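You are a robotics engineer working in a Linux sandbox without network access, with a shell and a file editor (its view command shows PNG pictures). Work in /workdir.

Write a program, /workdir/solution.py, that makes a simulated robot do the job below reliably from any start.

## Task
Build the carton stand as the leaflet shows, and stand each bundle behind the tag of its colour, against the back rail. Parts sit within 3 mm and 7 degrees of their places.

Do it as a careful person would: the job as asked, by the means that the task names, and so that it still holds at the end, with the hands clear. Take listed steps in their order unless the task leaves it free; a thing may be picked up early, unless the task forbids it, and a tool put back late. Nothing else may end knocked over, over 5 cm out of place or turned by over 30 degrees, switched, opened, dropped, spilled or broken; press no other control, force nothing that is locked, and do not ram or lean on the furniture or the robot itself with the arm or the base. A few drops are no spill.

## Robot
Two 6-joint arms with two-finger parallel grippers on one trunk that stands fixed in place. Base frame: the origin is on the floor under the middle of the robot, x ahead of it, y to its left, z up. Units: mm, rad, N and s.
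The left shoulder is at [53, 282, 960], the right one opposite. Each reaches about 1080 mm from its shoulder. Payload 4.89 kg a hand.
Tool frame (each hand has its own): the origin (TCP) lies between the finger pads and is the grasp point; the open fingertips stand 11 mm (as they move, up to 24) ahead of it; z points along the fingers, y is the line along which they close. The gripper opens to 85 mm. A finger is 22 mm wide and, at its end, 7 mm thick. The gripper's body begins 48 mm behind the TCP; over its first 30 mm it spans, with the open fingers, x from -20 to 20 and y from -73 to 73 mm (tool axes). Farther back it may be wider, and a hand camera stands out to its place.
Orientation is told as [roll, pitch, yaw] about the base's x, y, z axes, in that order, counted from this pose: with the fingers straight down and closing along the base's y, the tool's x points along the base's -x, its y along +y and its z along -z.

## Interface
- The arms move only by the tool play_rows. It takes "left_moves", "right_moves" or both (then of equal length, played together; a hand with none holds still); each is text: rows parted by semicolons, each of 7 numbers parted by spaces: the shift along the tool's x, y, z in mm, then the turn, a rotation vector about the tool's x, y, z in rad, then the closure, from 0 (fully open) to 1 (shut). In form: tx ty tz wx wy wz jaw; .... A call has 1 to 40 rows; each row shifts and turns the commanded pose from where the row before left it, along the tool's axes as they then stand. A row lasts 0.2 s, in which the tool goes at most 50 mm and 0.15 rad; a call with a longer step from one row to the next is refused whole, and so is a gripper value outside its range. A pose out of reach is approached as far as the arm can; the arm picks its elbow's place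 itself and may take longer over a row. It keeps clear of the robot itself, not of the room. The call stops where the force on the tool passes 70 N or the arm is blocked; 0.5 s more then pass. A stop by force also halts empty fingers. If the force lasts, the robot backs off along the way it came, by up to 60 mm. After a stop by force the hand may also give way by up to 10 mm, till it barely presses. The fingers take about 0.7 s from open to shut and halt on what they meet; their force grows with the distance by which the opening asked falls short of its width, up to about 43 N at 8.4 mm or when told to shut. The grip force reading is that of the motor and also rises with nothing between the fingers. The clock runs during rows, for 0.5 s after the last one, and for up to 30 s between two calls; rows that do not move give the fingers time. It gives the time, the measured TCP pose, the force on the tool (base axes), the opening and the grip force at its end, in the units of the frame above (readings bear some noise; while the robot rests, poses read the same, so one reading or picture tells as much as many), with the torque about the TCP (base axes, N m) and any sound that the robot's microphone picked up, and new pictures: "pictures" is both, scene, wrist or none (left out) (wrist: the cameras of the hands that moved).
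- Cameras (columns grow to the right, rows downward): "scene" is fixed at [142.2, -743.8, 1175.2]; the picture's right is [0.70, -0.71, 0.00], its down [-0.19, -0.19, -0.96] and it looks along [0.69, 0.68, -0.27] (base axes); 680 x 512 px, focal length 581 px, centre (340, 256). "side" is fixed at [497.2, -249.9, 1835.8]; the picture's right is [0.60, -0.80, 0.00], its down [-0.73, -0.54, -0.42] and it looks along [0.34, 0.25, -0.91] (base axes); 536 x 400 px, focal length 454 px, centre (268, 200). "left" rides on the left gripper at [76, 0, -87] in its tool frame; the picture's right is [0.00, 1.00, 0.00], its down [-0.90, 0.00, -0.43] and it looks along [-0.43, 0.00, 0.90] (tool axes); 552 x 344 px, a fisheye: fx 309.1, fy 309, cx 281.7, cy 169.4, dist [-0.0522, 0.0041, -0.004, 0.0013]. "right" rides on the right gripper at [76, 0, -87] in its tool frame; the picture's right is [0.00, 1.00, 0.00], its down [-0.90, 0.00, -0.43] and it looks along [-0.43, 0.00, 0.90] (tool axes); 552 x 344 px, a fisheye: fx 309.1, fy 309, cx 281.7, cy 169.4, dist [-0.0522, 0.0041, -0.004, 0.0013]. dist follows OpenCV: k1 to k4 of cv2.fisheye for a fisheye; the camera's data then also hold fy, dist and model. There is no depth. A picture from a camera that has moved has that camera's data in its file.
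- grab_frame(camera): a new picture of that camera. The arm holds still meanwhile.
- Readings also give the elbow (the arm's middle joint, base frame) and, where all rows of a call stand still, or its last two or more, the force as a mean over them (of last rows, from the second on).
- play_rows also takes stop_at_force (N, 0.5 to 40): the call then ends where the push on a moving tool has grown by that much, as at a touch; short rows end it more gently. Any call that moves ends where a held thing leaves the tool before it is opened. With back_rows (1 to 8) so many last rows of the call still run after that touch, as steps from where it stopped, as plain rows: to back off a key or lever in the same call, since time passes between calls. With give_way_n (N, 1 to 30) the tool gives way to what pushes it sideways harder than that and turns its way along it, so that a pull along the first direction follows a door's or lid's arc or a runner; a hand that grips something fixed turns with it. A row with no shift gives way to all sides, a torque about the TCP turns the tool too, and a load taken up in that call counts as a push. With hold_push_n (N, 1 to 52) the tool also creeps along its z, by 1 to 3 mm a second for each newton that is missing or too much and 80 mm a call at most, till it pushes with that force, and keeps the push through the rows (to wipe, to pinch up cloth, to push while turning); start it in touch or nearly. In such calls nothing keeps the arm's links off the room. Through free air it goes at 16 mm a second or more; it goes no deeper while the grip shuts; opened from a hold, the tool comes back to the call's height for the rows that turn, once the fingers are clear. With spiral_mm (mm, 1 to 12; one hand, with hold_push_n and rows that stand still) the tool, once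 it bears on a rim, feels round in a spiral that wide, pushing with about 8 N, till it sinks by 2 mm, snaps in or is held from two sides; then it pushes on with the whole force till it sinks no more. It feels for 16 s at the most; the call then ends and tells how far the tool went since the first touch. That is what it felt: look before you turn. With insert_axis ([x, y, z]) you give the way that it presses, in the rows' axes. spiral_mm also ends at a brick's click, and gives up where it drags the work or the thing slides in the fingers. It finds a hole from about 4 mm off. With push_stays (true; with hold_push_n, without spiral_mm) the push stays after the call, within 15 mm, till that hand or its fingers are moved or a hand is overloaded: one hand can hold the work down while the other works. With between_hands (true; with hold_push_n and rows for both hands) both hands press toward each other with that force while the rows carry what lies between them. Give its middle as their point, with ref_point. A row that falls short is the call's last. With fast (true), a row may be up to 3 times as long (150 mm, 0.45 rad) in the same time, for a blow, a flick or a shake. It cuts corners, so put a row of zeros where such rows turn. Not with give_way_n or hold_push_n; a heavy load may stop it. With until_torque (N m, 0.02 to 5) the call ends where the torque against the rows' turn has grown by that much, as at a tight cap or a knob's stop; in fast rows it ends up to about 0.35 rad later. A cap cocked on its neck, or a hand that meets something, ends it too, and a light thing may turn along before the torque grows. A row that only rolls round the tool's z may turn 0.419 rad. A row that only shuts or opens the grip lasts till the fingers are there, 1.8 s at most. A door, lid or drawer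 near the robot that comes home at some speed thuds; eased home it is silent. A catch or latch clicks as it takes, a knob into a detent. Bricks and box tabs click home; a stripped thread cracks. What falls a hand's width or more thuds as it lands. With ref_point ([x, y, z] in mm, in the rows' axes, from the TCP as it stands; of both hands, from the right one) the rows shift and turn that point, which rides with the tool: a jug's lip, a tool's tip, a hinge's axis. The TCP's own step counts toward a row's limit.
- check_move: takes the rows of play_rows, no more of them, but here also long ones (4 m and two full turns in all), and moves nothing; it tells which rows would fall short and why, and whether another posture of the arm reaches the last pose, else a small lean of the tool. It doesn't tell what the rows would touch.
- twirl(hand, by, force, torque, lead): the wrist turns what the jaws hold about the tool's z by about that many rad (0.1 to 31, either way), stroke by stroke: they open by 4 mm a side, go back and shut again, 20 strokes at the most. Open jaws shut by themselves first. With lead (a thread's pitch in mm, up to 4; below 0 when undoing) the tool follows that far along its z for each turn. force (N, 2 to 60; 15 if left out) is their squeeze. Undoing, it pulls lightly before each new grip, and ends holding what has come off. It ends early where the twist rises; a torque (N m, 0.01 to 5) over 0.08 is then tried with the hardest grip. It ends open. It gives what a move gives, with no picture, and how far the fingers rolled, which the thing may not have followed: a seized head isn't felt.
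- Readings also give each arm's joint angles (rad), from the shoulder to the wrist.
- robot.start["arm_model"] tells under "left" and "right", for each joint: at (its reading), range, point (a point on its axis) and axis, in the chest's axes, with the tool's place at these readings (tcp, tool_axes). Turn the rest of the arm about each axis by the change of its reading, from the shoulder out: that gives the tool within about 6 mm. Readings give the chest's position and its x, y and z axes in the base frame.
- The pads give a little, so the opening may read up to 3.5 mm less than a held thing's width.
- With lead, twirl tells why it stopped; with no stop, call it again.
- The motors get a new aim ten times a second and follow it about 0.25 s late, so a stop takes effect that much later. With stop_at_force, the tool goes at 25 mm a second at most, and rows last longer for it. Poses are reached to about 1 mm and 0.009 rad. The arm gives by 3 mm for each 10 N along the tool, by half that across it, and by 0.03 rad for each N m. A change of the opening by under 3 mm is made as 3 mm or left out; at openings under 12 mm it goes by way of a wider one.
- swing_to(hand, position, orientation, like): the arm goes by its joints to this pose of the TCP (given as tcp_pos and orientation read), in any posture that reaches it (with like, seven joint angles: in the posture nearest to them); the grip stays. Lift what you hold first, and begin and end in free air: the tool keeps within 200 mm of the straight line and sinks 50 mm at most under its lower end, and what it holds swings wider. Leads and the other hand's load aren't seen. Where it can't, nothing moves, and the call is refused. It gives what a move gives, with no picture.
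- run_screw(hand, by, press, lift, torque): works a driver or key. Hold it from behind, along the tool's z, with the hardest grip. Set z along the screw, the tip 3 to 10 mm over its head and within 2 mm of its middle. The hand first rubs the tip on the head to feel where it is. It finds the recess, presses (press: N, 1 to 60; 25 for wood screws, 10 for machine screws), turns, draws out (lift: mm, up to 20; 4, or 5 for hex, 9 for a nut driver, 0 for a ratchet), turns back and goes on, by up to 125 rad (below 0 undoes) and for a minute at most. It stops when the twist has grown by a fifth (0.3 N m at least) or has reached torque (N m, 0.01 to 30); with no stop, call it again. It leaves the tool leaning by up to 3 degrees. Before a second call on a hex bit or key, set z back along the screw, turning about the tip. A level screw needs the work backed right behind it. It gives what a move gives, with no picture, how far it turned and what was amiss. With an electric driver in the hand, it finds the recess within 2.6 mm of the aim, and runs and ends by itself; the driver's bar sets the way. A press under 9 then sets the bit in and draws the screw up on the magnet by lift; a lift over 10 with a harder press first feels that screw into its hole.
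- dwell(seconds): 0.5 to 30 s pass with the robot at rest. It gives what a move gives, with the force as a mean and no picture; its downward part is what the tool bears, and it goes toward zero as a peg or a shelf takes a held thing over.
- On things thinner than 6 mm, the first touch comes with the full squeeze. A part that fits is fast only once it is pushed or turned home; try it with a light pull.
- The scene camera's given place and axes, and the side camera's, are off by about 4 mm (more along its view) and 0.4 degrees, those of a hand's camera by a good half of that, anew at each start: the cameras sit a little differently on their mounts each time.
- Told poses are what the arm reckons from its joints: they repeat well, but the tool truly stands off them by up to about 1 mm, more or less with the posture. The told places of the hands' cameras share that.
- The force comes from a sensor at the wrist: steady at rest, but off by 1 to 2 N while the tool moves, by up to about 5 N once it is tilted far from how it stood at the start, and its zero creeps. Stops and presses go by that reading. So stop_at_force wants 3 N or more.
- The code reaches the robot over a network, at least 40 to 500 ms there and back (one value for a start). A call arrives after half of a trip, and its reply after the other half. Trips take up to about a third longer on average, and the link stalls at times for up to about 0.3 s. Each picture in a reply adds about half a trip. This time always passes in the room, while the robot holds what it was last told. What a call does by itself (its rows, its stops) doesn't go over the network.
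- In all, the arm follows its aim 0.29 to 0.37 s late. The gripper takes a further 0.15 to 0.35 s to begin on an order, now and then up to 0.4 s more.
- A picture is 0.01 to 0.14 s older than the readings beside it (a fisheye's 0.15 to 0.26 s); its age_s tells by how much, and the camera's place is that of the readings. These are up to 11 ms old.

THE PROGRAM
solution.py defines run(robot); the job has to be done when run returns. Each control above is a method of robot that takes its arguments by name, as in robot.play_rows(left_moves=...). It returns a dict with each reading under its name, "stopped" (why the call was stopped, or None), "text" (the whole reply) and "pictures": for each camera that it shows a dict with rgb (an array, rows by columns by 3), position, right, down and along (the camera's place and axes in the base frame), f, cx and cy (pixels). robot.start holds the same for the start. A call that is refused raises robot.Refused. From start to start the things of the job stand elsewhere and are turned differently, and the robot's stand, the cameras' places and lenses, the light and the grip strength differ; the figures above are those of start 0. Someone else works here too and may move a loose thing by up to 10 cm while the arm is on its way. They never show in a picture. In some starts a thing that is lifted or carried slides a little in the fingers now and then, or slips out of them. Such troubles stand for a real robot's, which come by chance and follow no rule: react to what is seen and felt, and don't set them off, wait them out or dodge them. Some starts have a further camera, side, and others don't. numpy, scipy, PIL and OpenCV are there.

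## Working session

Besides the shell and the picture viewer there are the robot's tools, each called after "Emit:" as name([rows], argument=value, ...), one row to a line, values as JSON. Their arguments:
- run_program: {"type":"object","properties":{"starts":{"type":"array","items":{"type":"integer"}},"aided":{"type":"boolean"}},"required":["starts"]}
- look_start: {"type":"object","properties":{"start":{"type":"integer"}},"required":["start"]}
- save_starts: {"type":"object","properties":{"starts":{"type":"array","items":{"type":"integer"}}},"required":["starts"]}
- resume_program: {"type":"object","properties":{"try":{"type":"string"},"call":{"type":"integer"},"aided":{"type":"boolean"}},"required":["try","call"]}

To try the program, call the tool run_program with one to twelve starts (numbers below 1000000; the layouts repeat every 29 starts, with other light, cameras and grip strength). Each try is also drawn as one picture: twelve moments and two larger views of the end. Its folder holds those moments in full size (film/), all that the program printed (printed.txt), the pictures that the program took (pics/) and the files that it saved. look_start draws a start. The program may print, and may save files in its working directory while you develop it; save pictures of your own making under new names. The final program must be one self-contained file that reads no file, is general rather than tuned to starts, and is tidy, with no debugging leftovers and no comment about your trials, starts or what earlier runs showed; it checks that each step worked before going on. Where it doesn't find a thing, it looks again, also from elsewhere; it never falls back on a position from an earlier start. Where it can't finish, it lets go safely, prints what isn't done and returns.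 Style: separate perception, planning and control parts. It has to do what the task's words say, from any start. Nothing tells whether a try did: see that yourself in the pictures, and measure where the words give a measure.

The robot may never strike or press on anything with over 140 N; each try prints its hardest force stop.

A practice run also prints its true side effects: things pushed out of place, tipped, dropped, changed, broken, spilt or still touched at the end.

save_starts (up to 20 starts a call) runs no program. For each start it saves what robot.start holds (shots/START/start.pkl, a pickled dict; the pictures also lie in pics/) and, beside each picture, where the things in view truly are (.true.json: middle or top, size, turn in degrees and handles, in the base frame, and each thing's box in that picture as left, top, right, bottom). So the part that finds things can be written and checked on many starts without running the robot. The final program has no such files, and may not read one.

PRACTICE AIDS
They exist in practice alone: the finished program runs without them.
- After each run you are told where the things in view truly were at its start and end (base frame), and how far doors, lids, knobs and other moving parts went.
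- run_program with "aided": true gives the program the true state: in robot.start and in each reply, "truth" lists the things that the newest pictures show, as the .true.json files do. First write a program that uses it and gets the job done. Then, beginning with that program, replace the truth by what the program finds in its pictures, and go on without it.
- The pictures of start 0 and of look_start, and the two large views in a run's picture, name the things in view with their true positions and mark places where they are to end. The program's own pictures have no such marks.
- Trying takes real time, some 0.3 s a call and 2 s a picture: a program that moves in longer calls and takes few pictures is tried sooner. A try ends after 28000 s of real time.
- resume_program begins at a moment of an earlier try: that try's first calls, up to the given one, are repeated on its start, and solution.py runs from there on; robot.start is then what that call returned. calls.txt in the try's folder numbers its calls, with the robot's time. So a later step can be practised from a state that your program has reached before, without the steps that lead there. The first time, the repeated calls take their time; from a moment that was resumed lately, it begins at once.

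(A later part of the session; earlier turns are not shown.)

```bash
cd /workdir; cat src/g_job.py
```

```text
# ======================================================================================
# The job
# ======================================================================================

BENCH_LEVELS = (760, 720, 800, 680, 840)  # the heights at which the board is looked for
BENCH_SPOTS = ((850, 0), (850, -300), (850, 300), (650, 0), (650, -400), (650, 400))
# Looks of the left hand, mirrored for the right: ahead and aside of a spot, and the hand's yaw and pitch.
CALIBRATION_LOOKS = ((0, 0, 0, 15), (0, 0, 90, 0), (0, 0, 0, 45), (0, 0, -90, 0), (0, 0, 150, -30))
SURVEY_LOOKS = (((-60, 40, 0, 15), (-30, 280, 0, 15), (-110, 280, 0, 30)),
                ((-130, 100, 30, 0), (-20, 240, 90, 0), (-60, 420, 0, 15)),
                ((40, 60, 0, 30), (-200, 200, 0, 0), (20, 400, -30, 30)))
CLOSE_LOOKS = (((0, 0, 0, 30), (0, 0, -90, 15)),
               ((60, 60, 0, 15), (-60, 60, -60, 30)),
               ((0, 0, 90, 0), (-100, 0, 0, 0)))
HAUNTS = ((-30, 0, 0), (-30, 360, 0), (-30, -360, 0))  # from the base: where a part is looked for that is not where it fell
SQUEEZE = 5.0  # mm by which the opening asked falls short of a wide part: a moderate grip
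CAGE = 12.5  # an opening that lets a hoop settle but not tip over in its holes
MOST_MOVES = 12  # for one part
PATIENCE = 7  # so many fresh attempts may pass with no further part in its place


class Job:
    def __init__(self, robot):
        self.scene = Scene()
        self.driver = Driver(robot, self.scene)
        self.calibrated = False
        self.haunts = itertools.cycle(HAUNTS)

    # ---- Getting about ----

    def way_for(self, arm, goals):
        """A way to the first of the goals that the arm can get to; the other arm makes room if need be."""
        scene, other = self.scene, self.scene.other(arm)
        corners = route(scene, arm, goals, plain_route)
        if corners is None and not other.held and scene.level is not None:
            self.park(other)
            corners = route(scene, arm, goals, plain_route)
        return corners or route(scene, arm, goals[:2], winding_route)

    def travel(self, arm, *goals, slack=8):
        """Takes the arm to within slack of one of the goals; it goes on where it stopped because its load slid."""
        why = "it has no clear way"
        for _ in range(4):
            corners = self.way_for(arm, goals)
            if corners is None:
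                break
            stopped = self.driver.travel(arm, corners)
            if not stopped and close(arm.tool, corners[-1], slack, slack * DEG / 2):
                return
            why, goals = stopped or "it fell short", [corners[-1]]
            if "left the tool" not in why:
                break
        for goal in goals[:2]:
            self.scene.shun(arm.hand, goal)
        raise Trouble(f"the {arm.hand} arm did not get there: {why}")

    def park(self, arm):
        goals = [rest_pose(self.scene, arm.hand)]
        corners = route(self.scene, arm, goals, plain_route) or route(self.scene, arm, goals, winding_route)
        if corners:
            self.driver.travel(arm, corners)

    def rise(self, arm):
        """Lifts the hand over the height of the tallest part."""
        heights = self.scene.level + TALLEST + np.array([50, 80, 110])
        if arm.tool[2, 3] < heights[0] - 10:
            self.travel(arm, *(raised(arm.hand, arm.tool, height) for height in heights), rest_pose(self.scene, arm.hand), slack=25)

    # ---- Looking ----

    def glance(self, arm, target, distance, yaw=0, pitch=15):
        """A view of the target from about this distance, with the hand turned about so."""
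        scene = self.scene
        wanted = turn(yaw * DEG * Z) @ turn(-pitch * DEG * Y) @ FINGERS_DOWN
        candidates = viewpoints(arm.hand, np.asarray(target, float), (distance, 1.2 * distance))
        space = space_of(scene, arm) if scene.other(arm).held else Space(arm.hand, scene.solids(), scene.fence)
        poses = best_viewpoints(scene, space, arm, candidates, lambda tool: 4 * np.linalg.norm(rotvec_of(tool[:3, :3] @ wanted.T)))
        if poses:
            self.travel(arm, *poses, slack=25)
        return self.driver.look(arm)

    def look_round(self, spot, looks):
        """The views of these looks round a spot of the bench, by each hand that is free."""
        views, centre = [], np.r_[spot[:2], self.scene.base.pose[2, 3]]
        for arm in sorted(self.scene.arms.values(), key=lambda arm: np.linalg.norm(arm.tool[:3, 3] - centre)):
            side = 1 if arm.hand == "left" else -1
            for ahead, aside, yaw, pitch in () if arm.held else looks:
                views.append(self.glance(arm, centre + [ahead, side * aside, 0], 290, side * yaw, pitch))
        return views

    def look_both(self):
        return [self.driver.look(arm) for arm in self.scene.arms.values()]

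    def find_base(self):
        scene, views = self.scene, []
        lowest = min(arm.tool[2, 3] for arm in scene.arms.values())
        scene.fence = Boxes.spanning((0, 2000, -2000, 2000, 0, lowest - 45), (950, 2000, -2000, 2000, 0, 2000))
        for x, y in BENCH_SPOTS:
            views.append(self.glance(scene.arms["left" if y > 0 else "right"], (x, y, BENCH_LEVELS[0]), 400))
            if locate_base(scene, views, BENCH_LEVELS, (500, 1100, -600, 600)):
                scene.fence_in(unsure=True)
                return
        raise Trouble("the base was not found")

    def true_cameras(self):
        self.find_base()
        self.calibrated = calibrate(self.scene, self.look_round(self.scene.base.middle(), CALIBRATION_LOOKS))
        if not self.calibrated:
            raise Trouble("the views of the base did not agree")

    def survey(self):
        """Looks the bench over: checks what is known, and looks again from elsewhere while a part is missing."""
        scene, views = self.scene, []
        for arm in scene.arms.values():
            self.rise(arm)
        try:
            for looks, close_looks in zip(SURVEY_LOOKS, CLOSE_LOOKS):
                scene.fence_in(unsure=True)
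                fresh = self.look_round(scene.base.middle(), looks)
                if not review(scene, fresh):
                    continue
                for spot in [part.lost_at for part in scene.missing() if part.lost_at is not None][:1]:
                    fresh += self.look_round(spot, close_looks)
                views += fresh
                take_stock(scene, views)
                if not scene.missing():
                    scene.taken_stock = True
                    return
            haunt = scene.base.middle() + next(self.haunts)
            for part in scene.missing():
                part.lost_at = haunt
            raise Trouble(f"not found: {', '.join(part.name for part in scene.missing() or [scene.base])}")
        finally:
            scene.fence_in()

    def recheck(self, arm, part):
        """Brings a loose part's pose up to date by a look from where the hand stands."""
        track(self.scene, part, [self.driver.look(arm)])
        if part.pose is None:
            raise Trouble(f"the {part.name} is not where it was thought to be")

    def watch(self, part, watcher, passing):
        """Places the free hand where it sees the base and the part."""
        poses = watching_poses(self.scene, watcher, part, passing)
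        if not poses:
            self.park(watcher)
        elif poses[0] is not watcher.tool:
            self.travel(watcher, *poses, slack=25)

    def measure_in_hand(self, arm):
        """Finds how the held part truly lies in the hand, against the stand as both cameras see it."""
        scene, part, views = self.scene, arm.held, self.look_both()
        seen = fit_by_stand(scene, part, views, guesses_in_hand(scene, arm, views))
        if seen is None:
            scene.shun(scene.other(arm).hand, scene.other(arm).tool)
            raise Trouble(f"the {part.name} was not seen in the hand, over the stand")
        part.pose, arm.grip = seen, arm.grip._replace(in_hand=inverse(arm.tool) @ seen)

    # ---- Moving one part ----

    def grasp(self, arm, part, grip, opening, free):
        """Goes in from the free pose and closes the fingers on the part; backs out if they do not get hold of it."""
        driver, tool = self.driver, tool_for(grip, part.pose)
        if grip.skims:
            way_in, down = unit((tool - free)[:3, 3]), (part.pose @ grip.site)[:3, 2]
            driver.move(arm, [(free, CREEPING), (shifted(tool, -5 * way_in), CAREFUL), (tool, CREEPING / 2),
                              (shifted(tool, 5 * down), CREEPING / 2)], guard=4)
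        else:
            driver.move(arm, [(free, CREEPING), (tool, CAREFUL)], guard=6)
        if close(arm.tool, tool, 6.5 if grip.skims else 3, 3 * DEG):
            driver.set_gap(arm, grip.width - SQUEEZE if grip.width > 30 else 0)
            if -PAD_GIVE < arm.gap - grip.width < 2:
                arm.held, arm.grip = part, grip
                return
        self.release(arm, opening, (free - tool)[:3, 3])
        self.scene.shun(arm.hand, tool)
        raise Trouble(f"the fingers did not get hold of the {part.name}")

    def release(self, arm, opening, way_out):
        arm.held = None
        self.driver.set_gap(arm, opening)
        self.driver.move(arm, [(shifted(self.driver.aims[arm.hand], way_out), 2 * CAREFUL)])

    def pick(self, plan):
        """Takes the part up, unless it has moved since the plan was made."""
        scene, driver, part, access = self.scene, self.driver, plan.part, plan.access
        arm, planned = scene.arms[plan.hand], part.pose
        if in_the_way(scene, arm, (access.free, tool_for(plan.grip, planned), access.lifted)):
            self.park(scene.other(arm))
        self.travel(arm, access.free)
        driver.set_gap(arm, access.opening)
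        if part.seat is None:
            self.recheck(arm, part)
        if close(planned, part.pose, 4, 4 * DEG):
            correction = part.pose @ inverse(planned)
            self.grasp(arm, part, plan.grip, access.opening, correction @ access.free)
            self.lift(arm, plan, correction)

    def lift(self, arm, plan, correction):
        """Lifts the part that the fingers have closed on clear of all else; lets go again if it is caught."""
        driver, part, access, tool = self.driver, plan.part, plan.access, arm.tool
        part.picked_at, part.seat, part.goal = part.pose, None, plan.place
        stopped = driver.move(arm, [(correction @ access.lifted, CAREFUL)], guard=15)
        if stopped and "left the tool" in stopped:
            stopped = driver.move(arm, [(correction @ access.lifted, CAREFUL)], guard=15)
        if stopped:
            driver.move(arm, [(tool, CAREFUL)], guard=8)
            self.release(arm, access.opening, (correction @ access.free - tool)[:3, 3])
            self.scene.shun(arm.hand, tool)
            raise Trouble(f"the {part.name} did not come free: {stopped}")

    def raise_side(self, arm, plan):
        """Comes down on a bundle that lies flat and rolls it up, step by step, so that it rests against the shut fingers."""
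        driver, down = self.driver, plan.touch[:3, 2]
        if not driver.move(arm, [(shifted(plan.touch, -4 * down), CAREFUL), (shifted(plan.touch, 10 * down), CREEPING / 2)], guard=4):
            raise Trouble(f"the fingers did not come down on the {plan.part.name}")
        correction = (arm.tool - plan.touch)[:3, 3] @ down * down
        for tool in plan.arc:
            driver.play(arm, [shifted(tool, correction)] * 2, stop_at_force=40)
        arm.held, arm.grip = plan.part, plan.grip._replace(in_hand=inverse(arm.tool) @ plan.tilted, width=0)
        plan.part.pose = plan.tilted

    def tip_up(self, plan):
        """One hand raises a side of a bundle that lies flat and the other takes it, unless it has moved since the plan was made."""
        scene, driver, part, access = self.scene, self.driver, plan.part, plan.access
        taker, lying = scene.arms[plan.hand], part.pose
        tipper = scene.other(taker)
        self.park(taker)
        self.travel(tipper, plan.above)
        driver.set_gap(tipper, 0)
        self.recheck(tipper, part)
        if not close(lying, part.pose, 2, 2 * DEG):
            return
        scene.shun(tipper.hand, plan.touch)
        try:
            self.raise_side(tipper, plan)
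            self.travel(taker, access.free)
            driver.set_gap(taker, access.opening)
            if (tipper.tool - driver.aims[tipper.hand])[2, 3] < 1.2:
                raise Trouble(f"the {part.name} did not stay up")
            self.grasp(taker, part, plan.grip, access.opening, access.free)
        finally:
            part.pose = lying
            self.release(tipper, 0, -45 * tipper.tool[:3, 2])
        self.park(tipper)
        self.lift(taker, plan, np.eye(4))

    def hand_over(self, plan):
        """Passes the held part to the other hand, unless it is seen to lie otherwise than planned."""
        part, taker = plan.part, self.scene.arms[plan.hand]
        giver = self.scene.other(taker)
        offering = tool_for(giver.grip, plan.meeting)
        self.travel(giver, offering)
        self.travel(taker, plan.access.free)
        self.driver.set_gap(taker, plan.access.opening)
        self.measure_in_hand(giver)
        if not close(plan.meeting, part.pose, 4, 5 * DEG):
            return
        self.grasp(taker, part, plan.grip, plan.access.opening, part.pose @ inverse(plan.meeting) @ plan.access.free)
        self.release(giver, plan.release.opening, (plan.release.free - offering)[:3, 3])

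    def lower(self, arm, plan, feeling):
        """Lowers the held part straight into its place; tells whether it got far enough to settle there."""
        driver, base = self.driver, self.scene.base
        goal = tool_for(arm.grip, base.pose @ plan.drop_off)
        height, upright = (arm.tool - goal)[2, 3], plan.drop_off is plan.place
        allowed = max(2.5, upright * ENTRY_DEPTH[plan.part.kind] / 2)
        if plan.part.kind == "bundle":
            short = -4 * base.pose[:3, 0]
            if driver.move(arm, [(shifted(goal, short + height * Z), CREEPING), (shifted(goal, short + 2 * Z), CAREFUL)], guard=5):
                return False
            driver.move(arm, [(shifted(goal, 2 * Z - short / 8), CREEPING / 2)], guard=4)
            driver.move(arm, [(shifted(driver.aims[arm.hand], -3.5 * Z), CREEPING / 2)], guard=5)
        else:
            driver.move(arm, [(shifted(goal, (height - 5) * Z), CREEPING)], guard=8)
            driver.move(arm, [(shifted(goal, -2.0 * upright * Z), CREEPING)], guard=6)
            if feeling and (arm.tool - goal)[2, 3] > allowed:
                driver.feel_for_hole(arm)
        return (arm.tool - goal)[2, 3] < allowed

    def put(self, plan):
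        """Carries the held part over its place and sets it in, unless it is seen to lie otherwise than planned."""
        scene, driver, part, access = self.scene, self.driver, plan.part, plan.access
        arm, base = scene.arms[plan.hand], scene.base
        put_down = tool_for(plan.grip, base.pose @ plan.drop_off)
        over = inverse(base.pose) @ access.lifted @ plan.grip.in_hand
        self.travel(arm, access.lifted)
        self.watch(part, scene.other(arm), (put_down, access.free))
        for attempt in range(4):
            self.measure_in_hand(arm)
            if not close(put_down, tool_for(arm.grip, base.pose @ plan.drop_off), 6, 4 * DEG):
                return
            if self.lower(arm, plan, feeling=attempt > 0):
                break
            driver.move(arm, [(tool_for(arm.grip, base.pose @ over), CAREFUL)])
        else:
            scene.shun(arm.hand, put_down)
            raise Trouble(f"the {part.name} did not go in")
        if part.kind == "hoop" and arm.grip.width < CAGE:
            driver.set_gap(arm, CAGE)
        self.release(arm, access.opening, (access.free - put_down)[:3, 3])
        seen = fit_by_stand(scene, part, self.look_both(), guesses_in_place(scene, part, plan.place))
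        if seen is None:
            part.lose()
            raise Trouble(f"the {part.name} was not seen in its place")
        note(scene, part, seen)
        if not part.in_place():
            scene.shun(arm.hand, put_down)

    # ---- The leaflet's steps ----

    def advance(self):
        """Makes the moves that the leaflet's steps ask for, in their order; tells whether there were any."""
        moves = []
        while due := parts_due(self.scene):
            plan = next_move(self.scene, due)
            if plan is None or moves.count(plan.part) == MOST_MOVES:
                raise Trouble(f"no hand gets the {(plan.part if plan else due[0]).name} to its place")
            moves.append(plan.part)
            {Pick: self.pick, Tip: self.tip_up, Pass: self.hand_over, Put: self.put}[type(plan)](plan)
        return bool(moves)

    def build(self):
        """Works until a look over the whole bench shows all in place; after any trouble it looks first."""
        most_placed, attempts = 0, 0
        while attempts < PATIENCE:
            try:
                if not self.calibrated:
                    self.true_cameras()
                self.survey()
                if not self.advance():
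                    return True
            except Trouble as trouble:
                print(f"Looking again: {trouble}.")
            placed = sum(part.in_place() for part in self.scene.seated())
            most_placed, attempts = (placed, 0) if placed > most_placed else (most_placed, attempts + 1)
        return False

    def set_down(self, arm):
        """Lets go of the held part where it was taken from, or failing that on whatever is under it."""
        plan = Mover(self.scene, arm.held).back()
        with suppress(Trouble):
            if plan:
                self.put(plan)
        if arm.held:
            self.driver.move(arm, [(shifted(arm.tool, (self.scene.level - arm.tool[2, 3]) * Z), CAREFUL)], guard=5)
            self.release(arm, arm.grip.width + 10, 60 * Z)

    def withdraw(self):
        for arm in self.scene.arms.values():
            with suppress(Trouble):
                if arm.held:
                    self.set_down(arm)
        for arm in self.scene.arms.values() if self.scene.level else ():
            with suppress(Trouble):
                self.park(arm)


def run(robot):
    job = Job(robot)
    done = job.build()
    job.withdraw()
    undone = [part.name for part in job.scene.parts[1:] if not part.in_place()]
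    if done:
        print("The stand is built, and each bundle stands behind its tag against the back rail.")
    else:
        print(f"Not done: {', '.join(undone) or 'the last look over the stand'}.")
```

```bash
cd /workdir; sed -n 125,165p runs/041_start71/log.txt | cut -c1-220; cat dev/replay.py
```

```text
[ 93   226s] PUT  hoop 3        left  cost  3.0 site [ 0.  0. 83.] w 6 tilt  0 roll   72 str 749 room 9.2 open 24 lean 0 cpu 0.0
[ 94   233s]    play right 27  at [ 440.4 -420.6 1038.4] err [ 0.4  -0.6   1.07 -0.23  0.11 -0.17] F [ 0.4 -0.1 -0.4] gap 85.1 0.0  
[ 95   239s]    play left 26  at [818.1  40.7 895.2] err [ 0.   -0.8  -0.38  0.11  0.   -0.16] F [ 0.6 -0.7 -0.2] gap 5.9 36.2  
[ 96   244s]    play right 16  at [765.3 -49.5 950.3] err [-0.18  0.79 -0.16  0.03 -0.02  0.1 ] F [ 0.   1.2 -1.8] gap 85.1 0.2  
[ 98   244s]    fit base yellow [97, 98] sup 0.97 n 684 moved [-0.03  0.21  0.08 -0.01  0.09 -0.03] to [870.52  17.67 779.41]
[ 98   244s]    fit hoop dark [97, 98] sup 0.89 n 96 moved [ 0.31  0.35 -1.11  0.05 -0.12 -0.09] to [818.51  41.44 797.94]
[ 99   246s]    play left 4 {'stop_at_force': 8} at [818.2  40.9 890.2] err [ 0.04 -0.59 -0.1  -0.06  0.07  0.07] F [0.9 0.  0.4] gap 5.9 36.4  
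[100   251s]    play left 19 {'stop_at_force': 6} at [818.   41.1 856.6] err [-0.16 -0.39  1.75  0.17  0.02  0.07] F [ 0.1 -0.5  4.1] gap 5.9 36.6  
[101   252s]    play left 3  at [818.3  41.  854.7] err [ 0.14 -0.49 -0.15  0.17  0.02  0.07] F [0.8 0.  0.5] gap 12.9 0.0  
[102   254s]    play left 3  at [818.3  41.  854.7] err [ 0.14 -0.49 -0.15  0.17  0.02  0.07] F [ 0.6 -0.1  0.6] gap 24.1 0.1  
[103   257s]    play left 8  at [818.   40.9 904.6] err [-0.16 -0.59 -0.25  0.17  0.02  0.07] F [ 0.8  0.1 -0.5] gap 24.1 0.1  
[105   257s]    fit base yellow [104, 105] sup 0.97 n 681 moved [ 0.02  0.03  0.18 -0.02  0.11  0.01] to [870.54  17.71 779.51]
[105   257s]    fit hoop dark [104, 105] sup 0.87 n 135 moved [ 0.08 -0.06 -0.31  0.19 -0.15  0.17] to [818.15  41.67 759.02]
[105   257s]    fit base yellow [104, 105] sup 0.97 n 681 moved [ 0.04  0.02  0.04 -0.02  0.1   0.01] to [870.55  17.69 779.37]
[105   257s]    fit hoop dark [104, 105] sup 0.88 n 136 moved [ 0.45  0.54 -0.45  0.6  -0.39  0.23] to [818.53  42.26 758.88]
[105   257s] SEAT hoop 3 [-0.07 -0.1  -0.57 -0.26 -0.2   0.16] base [870.54  17.71 779.33   0.     0.    91.05] 
[105   257s] PICK hoop 2        left  cost  4.3 site [ 0.  0. 83.] w 6 tilt  0 roll    8 str 698 room 9.2 open 24 at [855. 391. 857.] cpu 0.1
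[106   262s]    play left 16  at [854.9 390.8 906.6] err [-0.11  0.28 -0.78 -0.11  0.29 -0.01] F [ 0.  -0.7 -0.3] gap 24.1 0.0  
[107   264s]    play left 3  at [854.9 390.6 906.7] err [-0.06 -0.03 -0.37  0.05  0.17 -0.  ] F [ 0.1 -0.3 -0.1] gap 24.1 0.2  
[108   264s]    fit hoop dark [108] sup 1.00 n 46 moved [ 0.02  0.5   0.01 -0.01  0.   -0.17] to [855.03 391.01 761.14]
[108   264s]    fit hoop dark [108] sup 1.00 n 45 moved [ 0.5   0.8   0.02 -0.01 -0.   -0.17] to [855.5  391.31 761.16]
[108   264s]    fit hoop dark [108] sup 1.00 n 45 moved [ 0.49  0.72  0.3  -0.06 -0.1  -0.18] to [855.49 391.24 761.43]
[109   267s]    play left 12 {'stop_at_force': 6} at [854.7 390.6 857.4] err [-0.33 -0.41  0.02  0.29 -0.11  0.16] F [0.5 0.  0.1] gap 24.1 0.1  
[110   269s]    play left 3  at [854.7 390.6 857.5] err [-0.33 -0.41  0.12  0.29 -0.11  0.16] F [ 0.8 -0.1  0.4] gap 5.9 36.0  
[111   272s]    play left 10 {'stop_at_force': 15} at [854.8 390.7 896.6] err [-0.23 -0.31 -0.78  0.29 -0.11  0.16] F [ 0.7  0.  -0.7] gap 5.9 36.7  
[111   272s] PUT  hoop 2        left  cost  3.0 site [ 0.  0. 83.] w 6 tilt  0 roll   70 str 704 room 9.2 open 24 lean 0 cpu 0.0
[112   278s]    play left 26  at [766.5  39.9 893.6] err [ 0.4  -0.9  -1.98  0.   -0.23 -0.09] F [0.9 0.1 0. ] gap 5.9 36.6  
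[113   281s]    play right 5  at [713.8 -51.3 949.4] err [-0.38 -0.07  0.54  0.03 -0.02  0.1 ] F [ 1.2  1.1 -1.9] gap 85.1 0.1  
[115   281s]    fit base yellow [114, 115] sup 0.96 n 813 moved [-0.03  0.05 -0.02 -0.02  0.09 -0.  ] to [870.51  17.75 779.32]
[115   281s]    fit hoop dark [114, 115] sup 0.89 n 97 moved [ 0.2   1.12 -0.16  0.42  0.01 -0.01] to [767.08  41.03 797.19]
[116   283s]    play left 4 {'stop_at_force': 8} at [766.1  41.1 888.4] err [ 0.07  0.64 -0.2   0.14  0.15  0.42] F [ 0.6  0.5 -0.2] gap 5.9 36.3  
[117   288s]    play left 19 {'stop_at_force': 6} at [766.1  40.5 855.6] err [0.07 0.04 1.72 0.2  0.03 0.42] F [ 0.5 -0.7  2.5] gap 5.9 36.7  
[118   290s]    play left 3  at [766.2  40.4 854.7] err [ 0.17 -0.06  0.82  0.2   0.03  0.42] F [0.9 0.4 0.6] gap 12.9 0.1  
[119   292s]    play left 3  at [766.2  40.4 854.7] err [ 0.17 -0.06  0.82  0.2   0.03  0.42] F [0.6 0.  0.2] gap 24.1 0.1  
[120   294s]    play left 8  at [765.9  40.4 904.8] err [-0.13 -0.06  0.92  0.32  0.04  0.42] F [ 1.2 -0.2 -0.5] gap 24.1 0.1  
[122   294s]    fit base yellow [121, 122] sup 0.96 n 817 moved [0.17 0.05 0.08 0.01 0.11 0.02] to [870.68  17.8  779.41]
[122   294s]    fit hoop dark [121, 122] sup 0.84 n 141 moved [-0.4  -0.11 -0.35  0.06  2.53  0.13] to [765.68  40.74 758.98]
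[122   294s]    fit base yellow [121, 122] sup 0.96 n 817 moved [ 0.18  0.04 -0.09  0.01  0.11  0.02] to [870.69  17.79 779.24]
[122   294s]    fit hoop dark [121, 122] sup 0.86 n 140 moved [-0.56 -0.27 -0.75 -0.16  2.67  0.18] to [765.51  40.58 758.58]
[122   294s] SEAT hoop 2 [-0.12  0.53 -0.63  2.42 -0.1   0.11] base [870.68  17.8  779.33   0.     0.    91.06] 
[122   294s] PICK back rail     left  cost  4.9 site [  0. -26.  21.] w18 tilt  0 roll   66 str 630 room 9.0 open 36 at [671.   5. 792.] cpu 1.5
from util import *
class Run:
    def __init__(s,name):
        s.dir=glob.glob(f'/workdir/runs/{name}*')[0];s.snaps=pickle.load(open(s.dir+'/snaps.pkl','rb'))
    def scene(s,n):
        d=s.snaps[n];sc=Scene()
        for h,(t,g,f) in d['arms'].items(): sc.arms[h].tool,sc.arms[h].gap,sc.arms[h].camera_fix=t,g,f
        for p in sc.parts:
            p.pose,lv,p.seat,h=d['parts'][p.name];p.holder=Boxes(*h)
            if p is sc.base: sc.level=lv
            if 'more' in d: p.goal,p.picked_at,p.lost_at=d['more'][p.name]
        for h,(nm,g) in d.get('held',{}).items(): sc.arms[h].held,sc.arms[h].grip=part(sc,nm),Grip(*g)
        if 'spread' in d: sc.spread,sc.taken_stock=d['spread'],d['stock']
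        else:
            full=[k for k in sorted(s.snaps) if all(v[0] is not None for v in s.snaps[k]['parts'].values())]
            if full and full[0]<n: sc.spread,sc.taken_stock=s.scene(full[0]).spread,True
        if sc.base.pose is not None: sc.fence_in()
        return sc
    def file(s,n):
        fs=sorted(f for f in glob.glob(s.dir+'/pics/*.png') if '/000_' not in f and f.endswith(('left.png','right.png')))
        return fs[len(fs)-len(s.snaps)+sorted(s.snaps).index(n)]
    def view(s,n,fix_from=None):
        sc=s.scene(n);h=s.snaps[n]['hand'];f=s.file(n)
        if fix_from: sc.arms[h].camera_fix=s.snaps[fix_from]['arms'][h][2]
        d=json.load(open(f[:-4]+'.json'));d['rgb']=cv2.imread(f)[...,::-1].copy()
        v=View(d,sc.arms[h],sc);v.n=n;return v
    def show(s,ns,cols=2,scale=1.5,at=None):
        ims=[]
        for n in ns:
            sc=s.scene(at or n);v=s.view(n)
            im=draw(v,[(p.shape,p.pose) for p in sc.located()],Boxes.joined(p.holder for p in sc.parts),s=scale)
            cv2.putText(im,str(n)+v.hand,(4,16),0,.6,(0,255,255),1);ims.append(im)
        tile(ims,cols)
def part(sc,name): return [p for p in sc.parts if p.name==name][0]
if __name__=='__main__':
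    r=Run(sys.argv[1]);ns=list(map(int,sys.argv[2:]));r.show(ns,2 if len(ns)<=4 else 3,1.5 if len(ns)<=4 else 1)
```

```bash
cd /workdir; grep -n -E "^\[1(4[3-9]|50|6[0-2]|7[0-7]) |^\[2(0[2-5]|2[4-9]|3[0-4]) " runs/041_start71/log.txt | cut -c1-200 | grep -v "PART" | head -90
```

```text
189:[143   347s]    play left 13 {'stop_at_force': 6} at [722.8 267.5 814.1] err [-0.72 -0.52 -0.18  0.11 -0.03 -0.2 ] F [ 0.1 -1.2  0.6] gap 52.2 0.0  
190:[144   349s]    play left 3  at [723.8 268.  814.2] err [ 0.28 -0.02 -0.08  0.11 -0.03 -0.2 ] F [-0.4 -0.6  0.2] gap 34.0 21.7  
191:[145   352s]    play left 8 {'stop_at_force': 15} at [723.  267.6 843.8] err [-0.52 -0.42 -0.48  0.11 -0.03 -0.2 ] F [ 0.6 -0.4 -0.8] gap 34.0 21.8  
192:[145   352s] PUT  green tag     left  cost  3.2 site [ 0.  0. 41.] w34 tilt 10 roll   65 str 763 room 8.3 open 52 lean 0 cpu 0.0
193:[146   358s]    play right 27  at [ 440.2 -421.1 1036.8] err [ 0.2  -1.1  -0.53 -0.    0.   -0.11] F [ 0.3 -0.7 -0.2] gap 85.1 0.2  
194:[147   364s]    play left 26  at [792.7 -88.7 851.6] err [-1.57 -1.02 -0.68  0.08  0.17 -0.04] F [-0.4 -0.2  0.6] gap 34.0 22.2  
195:[148   370s]    play right 19  at [ 709.5 -177.4  927. ] err [ 0.05  0.54 -0.14  0.08 -0.27 -0.05] F [ 0.2  0.3 -1. ] gap 85.1 0.0  
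196:[150   370s]    fit base yellow [149, 150] sup 0.98 n 258 moved [ 0.14 -0.03  0.07  0.06  0.02  0.03] to [870.53  17.57 779.4 ]
197:[150   370s]    fit tag green [149, 150] sup 0.58 n 67 moved [-0.07 -0.56 -0.38 -0.55  0.17  0.07] to [792.61 -91.18 798.37]
198:[150   370s]    fit tag green [149, 150] sup 0.76 n 62 moved [-0.02  0.77  1.56  4.81  0.29  0.09] to [792.66 -89.86 800.31]
199:[150   370s]    fit tag green [149, 150] sup 0.75 n 61 moved [-0.21  9.89  0.48  5.6   0.29  0.05] to [792.67 -90.74 799.22]
200:[150   370s]    fit tag green [149, 150] sup 0.77 n 59 moved [-0.29  8.13  8.23 -0.24  0.37  0.14] to [792.56 -92.5  796.97]
201:[150   370s]    fit tag green [149, 150] sup 0.96 n 52 moved [  0.37 -19.17   4.42 -24.4   -0.41   0.1 ] to [792.69 -91.98 797.27]
202:[150   370s]    fit base yellow [149, 150] sup 0.98 n 257 moved [ 0.15 -0.08  0.13  0.12  0.02  0.03] to [870.53  17.52 779.47]
203:[150   370s]    fit tag green [149, 150] sup 0.58 n 67 moved [-0.14  0.39  0.75 -2.05  0.32  0.12] to [792.55 -91.59 798.02]
204:[150   370s] TROUBLE the green tag was not seen in the hand, over the stand
250:[160   398s]    play right 11  at [ 642.8 -117.8  987.9] err [ 0.18  0.24 -0.13  0.21  0.2  -0.02] F [ 0.6 -0.5  0.5] gap 85.1 0.1  
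251:[162   398s]    fit base yellow [161, 162] sup 0.93 n 493 moved [ 0.2   0.12 -0.02  0.06  0.02  0.05] to [870.77  17.58 779.31]
252:[162   398s]    fit tag green [161, 162] sup 0.58 n 80 moved [ 0.05 -0.59 -0.02 -0.69  0.12  0.05] to [794.19 -90.71 798.72]
253:[162   398s]    fit base yellow [161, 162] sup 0.93 n 495 moved [ 0.28  0.17 -0.02  0.08  0.02  0.05] to [870.86  17.62 779.31]
254:[162   398s]    fit tag green [161, 162] sup 0.66 n 74 moved [ 0.02 -0.07 -0.27 -0.24  0.19  0.14] to [794.21 -90.58 799.04]
255:[162   398s] TROUBLE the green tag was not seen in the hand, over the stand
293:[170   416s]    play left 7  at [794.2 -88.2 852.1] err [-0.18 -0.15 -0.18  0.09 -0.22 -0.12] F [-0.1  0.   0. ] gap 34.0 21.9  
294:[171   421s]    play right 19  at [ 677.5 -193.   986.8] err [ 0.38  0.33  0.13  0.08  0.08 -0.14] F [ 0.5  0.6 -1.1] gap 85.1 0.0  
295:[173   421s]    fit base yellow [172, 173] sup 0.96 n 265 moved [ 0.18  0.22  0.05  0.05  0.01 -0.01] to [870.61  17.5  779.38]
296:[173   421s]    fit tag green [172, 173] sup 0.58 n 66 moved [-0.04 -0.46  0.01 -0.64  0.11  0.04] to [794.4  -90.69 799.15]
297:[173   421s]    fit tag green [172, 173] sup 0.75 n 61 moved [-0.08 10.49  1.41  5.04  0.14  0.15] to [794.53 -89.73 800.55]
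298:[173   421s]    fit tag green [172, 173] sup 0.76 n 59 moved [-0.32 15.85  5.07 13.45  0.35  0.15] to [794.47 -93.32 795.18]
299:[173   421s]    fit base yellow [172, 173] sup 0.96 n 265 moved [ 0.27  0.31  0.14  0.09  0.01 -0.01] to [870.7   17.59 779.47]
300:[173   421s]    fit tag green [172, 173] sup 0.76 n 62 moved [-0.04 -0.47 -0.7   0.25  0.08  0.05] to [794.45 -89.54 800.6 ]
301:[173   421s] REPLAN green tag
302:[173   421s] PUT  green tag     left  cost  2.4 site [ 0.  0. 41.] w34 tilt 15 roll   66 str 750 room 5.9 open 52 lean 0 cpu 0.0
303:[174   426s]    play left 5  at [794.4 -84.3 850.6] err [-0.02 -0.14  0.08 -0.23  0.27  0.03] F [-0.1 -1.2 -0.1] gap 34.0 22.4  
304:[175   429s]    play right 8  at [ 745.3 -175.2  947.4] err [-0.01  0.09  0.17 -0.13  0.19 -0.15] F [ 0.3  0.2 -1.7] gap 85.1 0.0  
305:[177   429s]    fit base yellow [176, 177] sup 0.97 n 240 moved [-0.18 -0.07  0.09  0.07  0.03  0.02] to [870.53  17.52 779.42]
306:[177   429s]    fit tag green [176, 177] sup 0.47 n 87 moved [ 0.01  0.3   0.1  -0.06  0.03  0.02] to [794.43 -89.78 799.52]
307:[177   429s]    fit tag green [176, 177] sup 0.78 n 66 moved [-0.17 10.24  0.53  5.44  0.2  -0.01] to [794.42 -88.78 800.95]
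308:[177   429s]    fit tag green [176, 177] sup 0.83 n 66 moved [-0.19 -1.24  8.36 -5.35  0.14  0.12] to [794.17 -91.32 797.78]
309:[177   429s]    fit tag green [176, 177] sup 0.77 n 66 moved [ 0.23 -8.45  1.69 -7.22 -0.11  0.05] to [794.45 -88.54 801.11]
310:[177   429s]    fit tag green [176, 177] sup 0.77 n 65 moved [-0.15 11.2   1.64 -7.17 -0.07  0.05] to [794.45 -88.88 801.06]
311:[177   429s]    fit tag green [176, 177] sup 0.81 n 64 moved [ 0.19 -8.33 -6.06 -7.28 -0.16  0.05] to [794.45 -88.41 801.37]
312:[177   429s]    fit tag green [176, 177] sup 0.77 n 66 moved [ 0.02  0.42  0.78  5.19  0.15 -0.01] to [794.42 -88.61 801.21]
313:[177   429s]    fit tag green [176, 177] sup 0.77 n 65 moved [-0.06  0.42 -7.16  5.22  0.24 -0.03] to [794.37 -88.61 801.26]
314:[177   429s]    fit tag green [176, 177] sup 0.77 n 66 moved [  0.08   2.29  10.47 -19.66  -0.3    0.14] to [794.47 -88.84 800.85]
315:[177   429s]    fit tag green [176, 177] sup 0.77 n 66 moved [-0.2   9.29 -2.33 18.22  0.45 -0.07] to [794.38 -88.61 801.21]
316:[177   429s]    fit tag green [176, 177] sup 0.77 n 65 moved [ -0.24   9.23 -10.14  18.2    0.5   -0.07] to [794.38 -88.68 801.4 ]
317:[177   429s]    fit base yellow [176, 177] sup 0.97 n 240 moved [-0.27 -0.04  0.23  0.14  0.04  0.02] to [870.43  17.55 779.56]
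318:[177   429s]    fit tag green [176, 177] sup 0.56 n 65 moved [ 0.15  0.15  0.4  -0.4  -0.09  0.02] to [794.32 -91.17 798.18]
319:[177   429s] TROUBLE the green tag was not seen in the hand, over the stand
422:[202   489s]    play left 7  at [794.3 -88.5 851.5] err [-0.03  0.53 -0.16 -0.22 -0.06 -0.13] F [ 0.4 -0.3  0.1] gap 34.0 21.4  
423:[203   494s]    play right 19  at [ 677.6 -192.7  986.7] err [ 0.39 -0.05  0.   -0.21 -0.02  0.21] F [ 0.5 -0.3 -1.4] gap 85.1 0.0  
424:[205   494s]    fit base yellow [204, 205] sup 0.95 n 257 moved [-0.    0.2  -0.05  0.06  0.01  0.05] to [870.57  17.64 779.28]
425:[205   494s]    fit tag green [204, 205] sup 0.57 n 64 moved [ 0.08 -0.36 -0.13 -0.1   0.01  0.02] to [794.48 -89.96 799.04]
426:[205   494s]    fit tag green [204, 205] sup 0.94 n 54 moved [ 0.1   8.27  7.94  0.57 -0.09  0.07] to [794.66 -91.33 797.11]
427:[205   494s]    fit tag green [204, 205] sup 0.85 n 56 moved [  0.52 -18.94   4.55 -25.18  -0.5   -0.02] to [794.64 -90.7  797.77]
428:[205   494s]    fit base yellow [204, 205] sup 0.95 n 256 moved [ 0.07  0.24 -0.09  0.1   0.    0.06] to [870.65  17.68 779.24]
429:[205   494s]    fit tag green [204, 205] sup 0.58 n 67 moved [-0.07  0.95  1.33 -0.61  0.01  0.01] to [794.59 -90.37 798.44]
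430:[205   494s] TROUBLE the green tag was not seen in the hand, over the stand
484:[224   533s]    fit base yellow [224, 222, 220] sup 0.92 n 1357 moved [ 0.    0.05 -0.23 -0.02  0.12 -0.01] to [870.49  17.2  779.1 ]
485:[224   533s]    fit hoop dark [224, 222, 220] sup 0.94 n 221 moved [-0.38 -0.25 -0.26  0.07 -0.33  0.08] to [869.91  41.94 758.72]
486:[224   533s]    fit hoop dark [222, 224, 220] sup 0.90 n 218 moved [-0.17 -0.23  0.01 -0.09 -0.03  0.04] to [765.36  39.94 758.71]
487:[224   533s]    fit hoop dark [222, 224, 220] sup 0.90 n 220 moved [-0.53 -0.56  0.01 -0.25  0.19 -0.01] to [765.    39.61 758.71]
488:[224   533s]    fit hoop dark [224, 222, 220] sup 0.94 n 240 moved [-0.55 -0.38 -0.1   0.02 -0.01  0.07] to [817.6   40.8  758.66]
489:[224   533s]    fit hoop dark [222, 224, 220] sup 0.96 n 151 moved [-0.28 -0.34 -0.65  0.36 -0.9   0.02] to [973.29  43.44 758.67]
490:[224   533s]    fit hoop dark [222, 220, 224] sup 0.95 n 197 moved [-0.32 -0.31 -0.31 -0.05 -0.35  0.07] to [921.4   43.46 758.64]
491:[224   533s]    fit rail grey [224, 222, 220] sup 0.99 n 145 moved [ 0.   -0.11  0.07  0.04  0.21  0.  ] to [868.96 129.54 779.68]
492:[224   533s]    fit tag orange [222, 224, 220] sup 0.93 n 61 moved [ 0.16 -0.06  0.03 -0.01  0.   -0.01] to [725.96 204.02 761.36]
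493:[224   533s]    fit tag red [222, 224, 220] sup 1.00 n 5 moved [-0.12  0.07  0.    0.    0.   -0.02] to [725.38 332.45 761.33]
494:[224   533s]    fit tag red [222, 224, 220] sup 1.00 n 4 moved [-0.4   0.25  0.    0.    0.   -0.14] to [725.1  332.63 761.33]
495:[224   533s]    fit tag red [222, 224, 220] sup 1.00 n 4 moved [-0.42  0.26  0.    0.06  0.09 -0.13] to [725.08 332.64 761.33]
496:[224   533s]    fit bundle green [220, 224, 222] sup 0.96 n 171 moved [-0.1   0.15  0.07 -0.01  0.03  0.04] to [ 824.83 -210.66  757.4 ]
497:[224   533s]    fit bundle blue [220, 224, 222] sup 0.99 n 300 moved [-0.09  0.04 -0.    0.07  0.03  0.05] to [ 824.63 -342.58  757.33]
498:[224   533s]    fit bundle orange [224, 220, 222] sup 0.96 n 452 moved [-0.14  0.08  0.01  0.04  0.03  0.02] to [ 825.06 -144.81  757.34]
499:[224   533s]    fit bundle red [224, 222, 220] sup 0.96 n 254 moved [-0.01 -0.14 -0.02 -0.02  0.06 -0.02] to [ 824.87 -276.98  757.31]
515:[224   533s] PUT  green tag     left  cost  1.8 site [ 0.  0. 41.] w34 tilt  9 roll   65 str 766 room 7.6 open 52 lean 0 cpu 0.0
516:[225   536s]    play left 7  at [793.9 -89.4 851.6] err [-0.38 -0.1  -0.06  0.18  0.17 -0.19] F [ 0.8 -0.6  0.3] gap 34.0 22.4  
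517:[226   539s]    play right 8  at [ 694.3 -207.9  989. ] err [ 0.41 -0.45  0.44 -0.08 -0.02 -0.45] F [ 0.4  0.7 -1.5] gap 85.1 0.0  
518:[228   539s]    fit base yellow [227, 228] sup 0.95 n 338 moved [ 0.13  0.33 -0.09  0.05 -0.    0.01] to [870.62  17.53 779.24]
519:[228   539s]    fit tag green [227, 228] sup 0.98 n 65 moved [ 0.28 -0.51 -0.46  0.1  -0.06 -0.  ] to [794.17 -90.65 798.81]
520:[229   542s]    play left 4 {'stop_at_force': 8} at [794.  -88.3 846.7] err [-0.2   0.14  0.1  -0.05 -0.12  0.24] F [-0.2 -0.3  0.9] gap 34.0 21.5  
521:[230   547s]    play left 20 {'stop_at_force': 6} at [794.2 -88.8 811.9] err [-0.   -0.36  1.98 -0.05 -0.01  0.11] F [-0.7 -0.1  4.1] gap 34.0 21.6  
522:[231   548s]    play left 3  at [794.3 -88.7 810. ] err [ 0.1  -0.26  0.08 -0.05 -0.01  0.11] F [-0.2 -0.4  0. ] gap 52.2 0.2  
523:[232   551s]    play left 8  at [794.3 -80.4 859.7] err [ 0.48  0.31  0.38 -0.05 -0.01  0.11] F [-0.2 -0.8 -0.6] gap 52.2 0.0  
524:[234   551s]    fit base yellow [233, 234] sup 0.94 n 341 moved [-0.02 -0.2   0.07  0.07 -0.01  0.01] to [870.6   17.33 779.4 ]
525:[234   551s]    fit tag green [233, 234] sup 1.00 n 58 moved [-0.09  0.02 -0.04 -0.05 -0.07  0.03] to [794.48 -89.87 759.29]
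526:[234   551s] SEAT green tag [ 0.21  0.1   0.05 -0.06  0.13  0.02] base [870.6   17.33 779.33   0.    -0.    91.06] 
527:[234   551s] PICK orange tag    right cost  8.5 site [ 0.  0. 41.] w34 tilt 10 roll   37 str 776 room 9.0 open 52 at [724. 204. 814.] cpu 0.5
```

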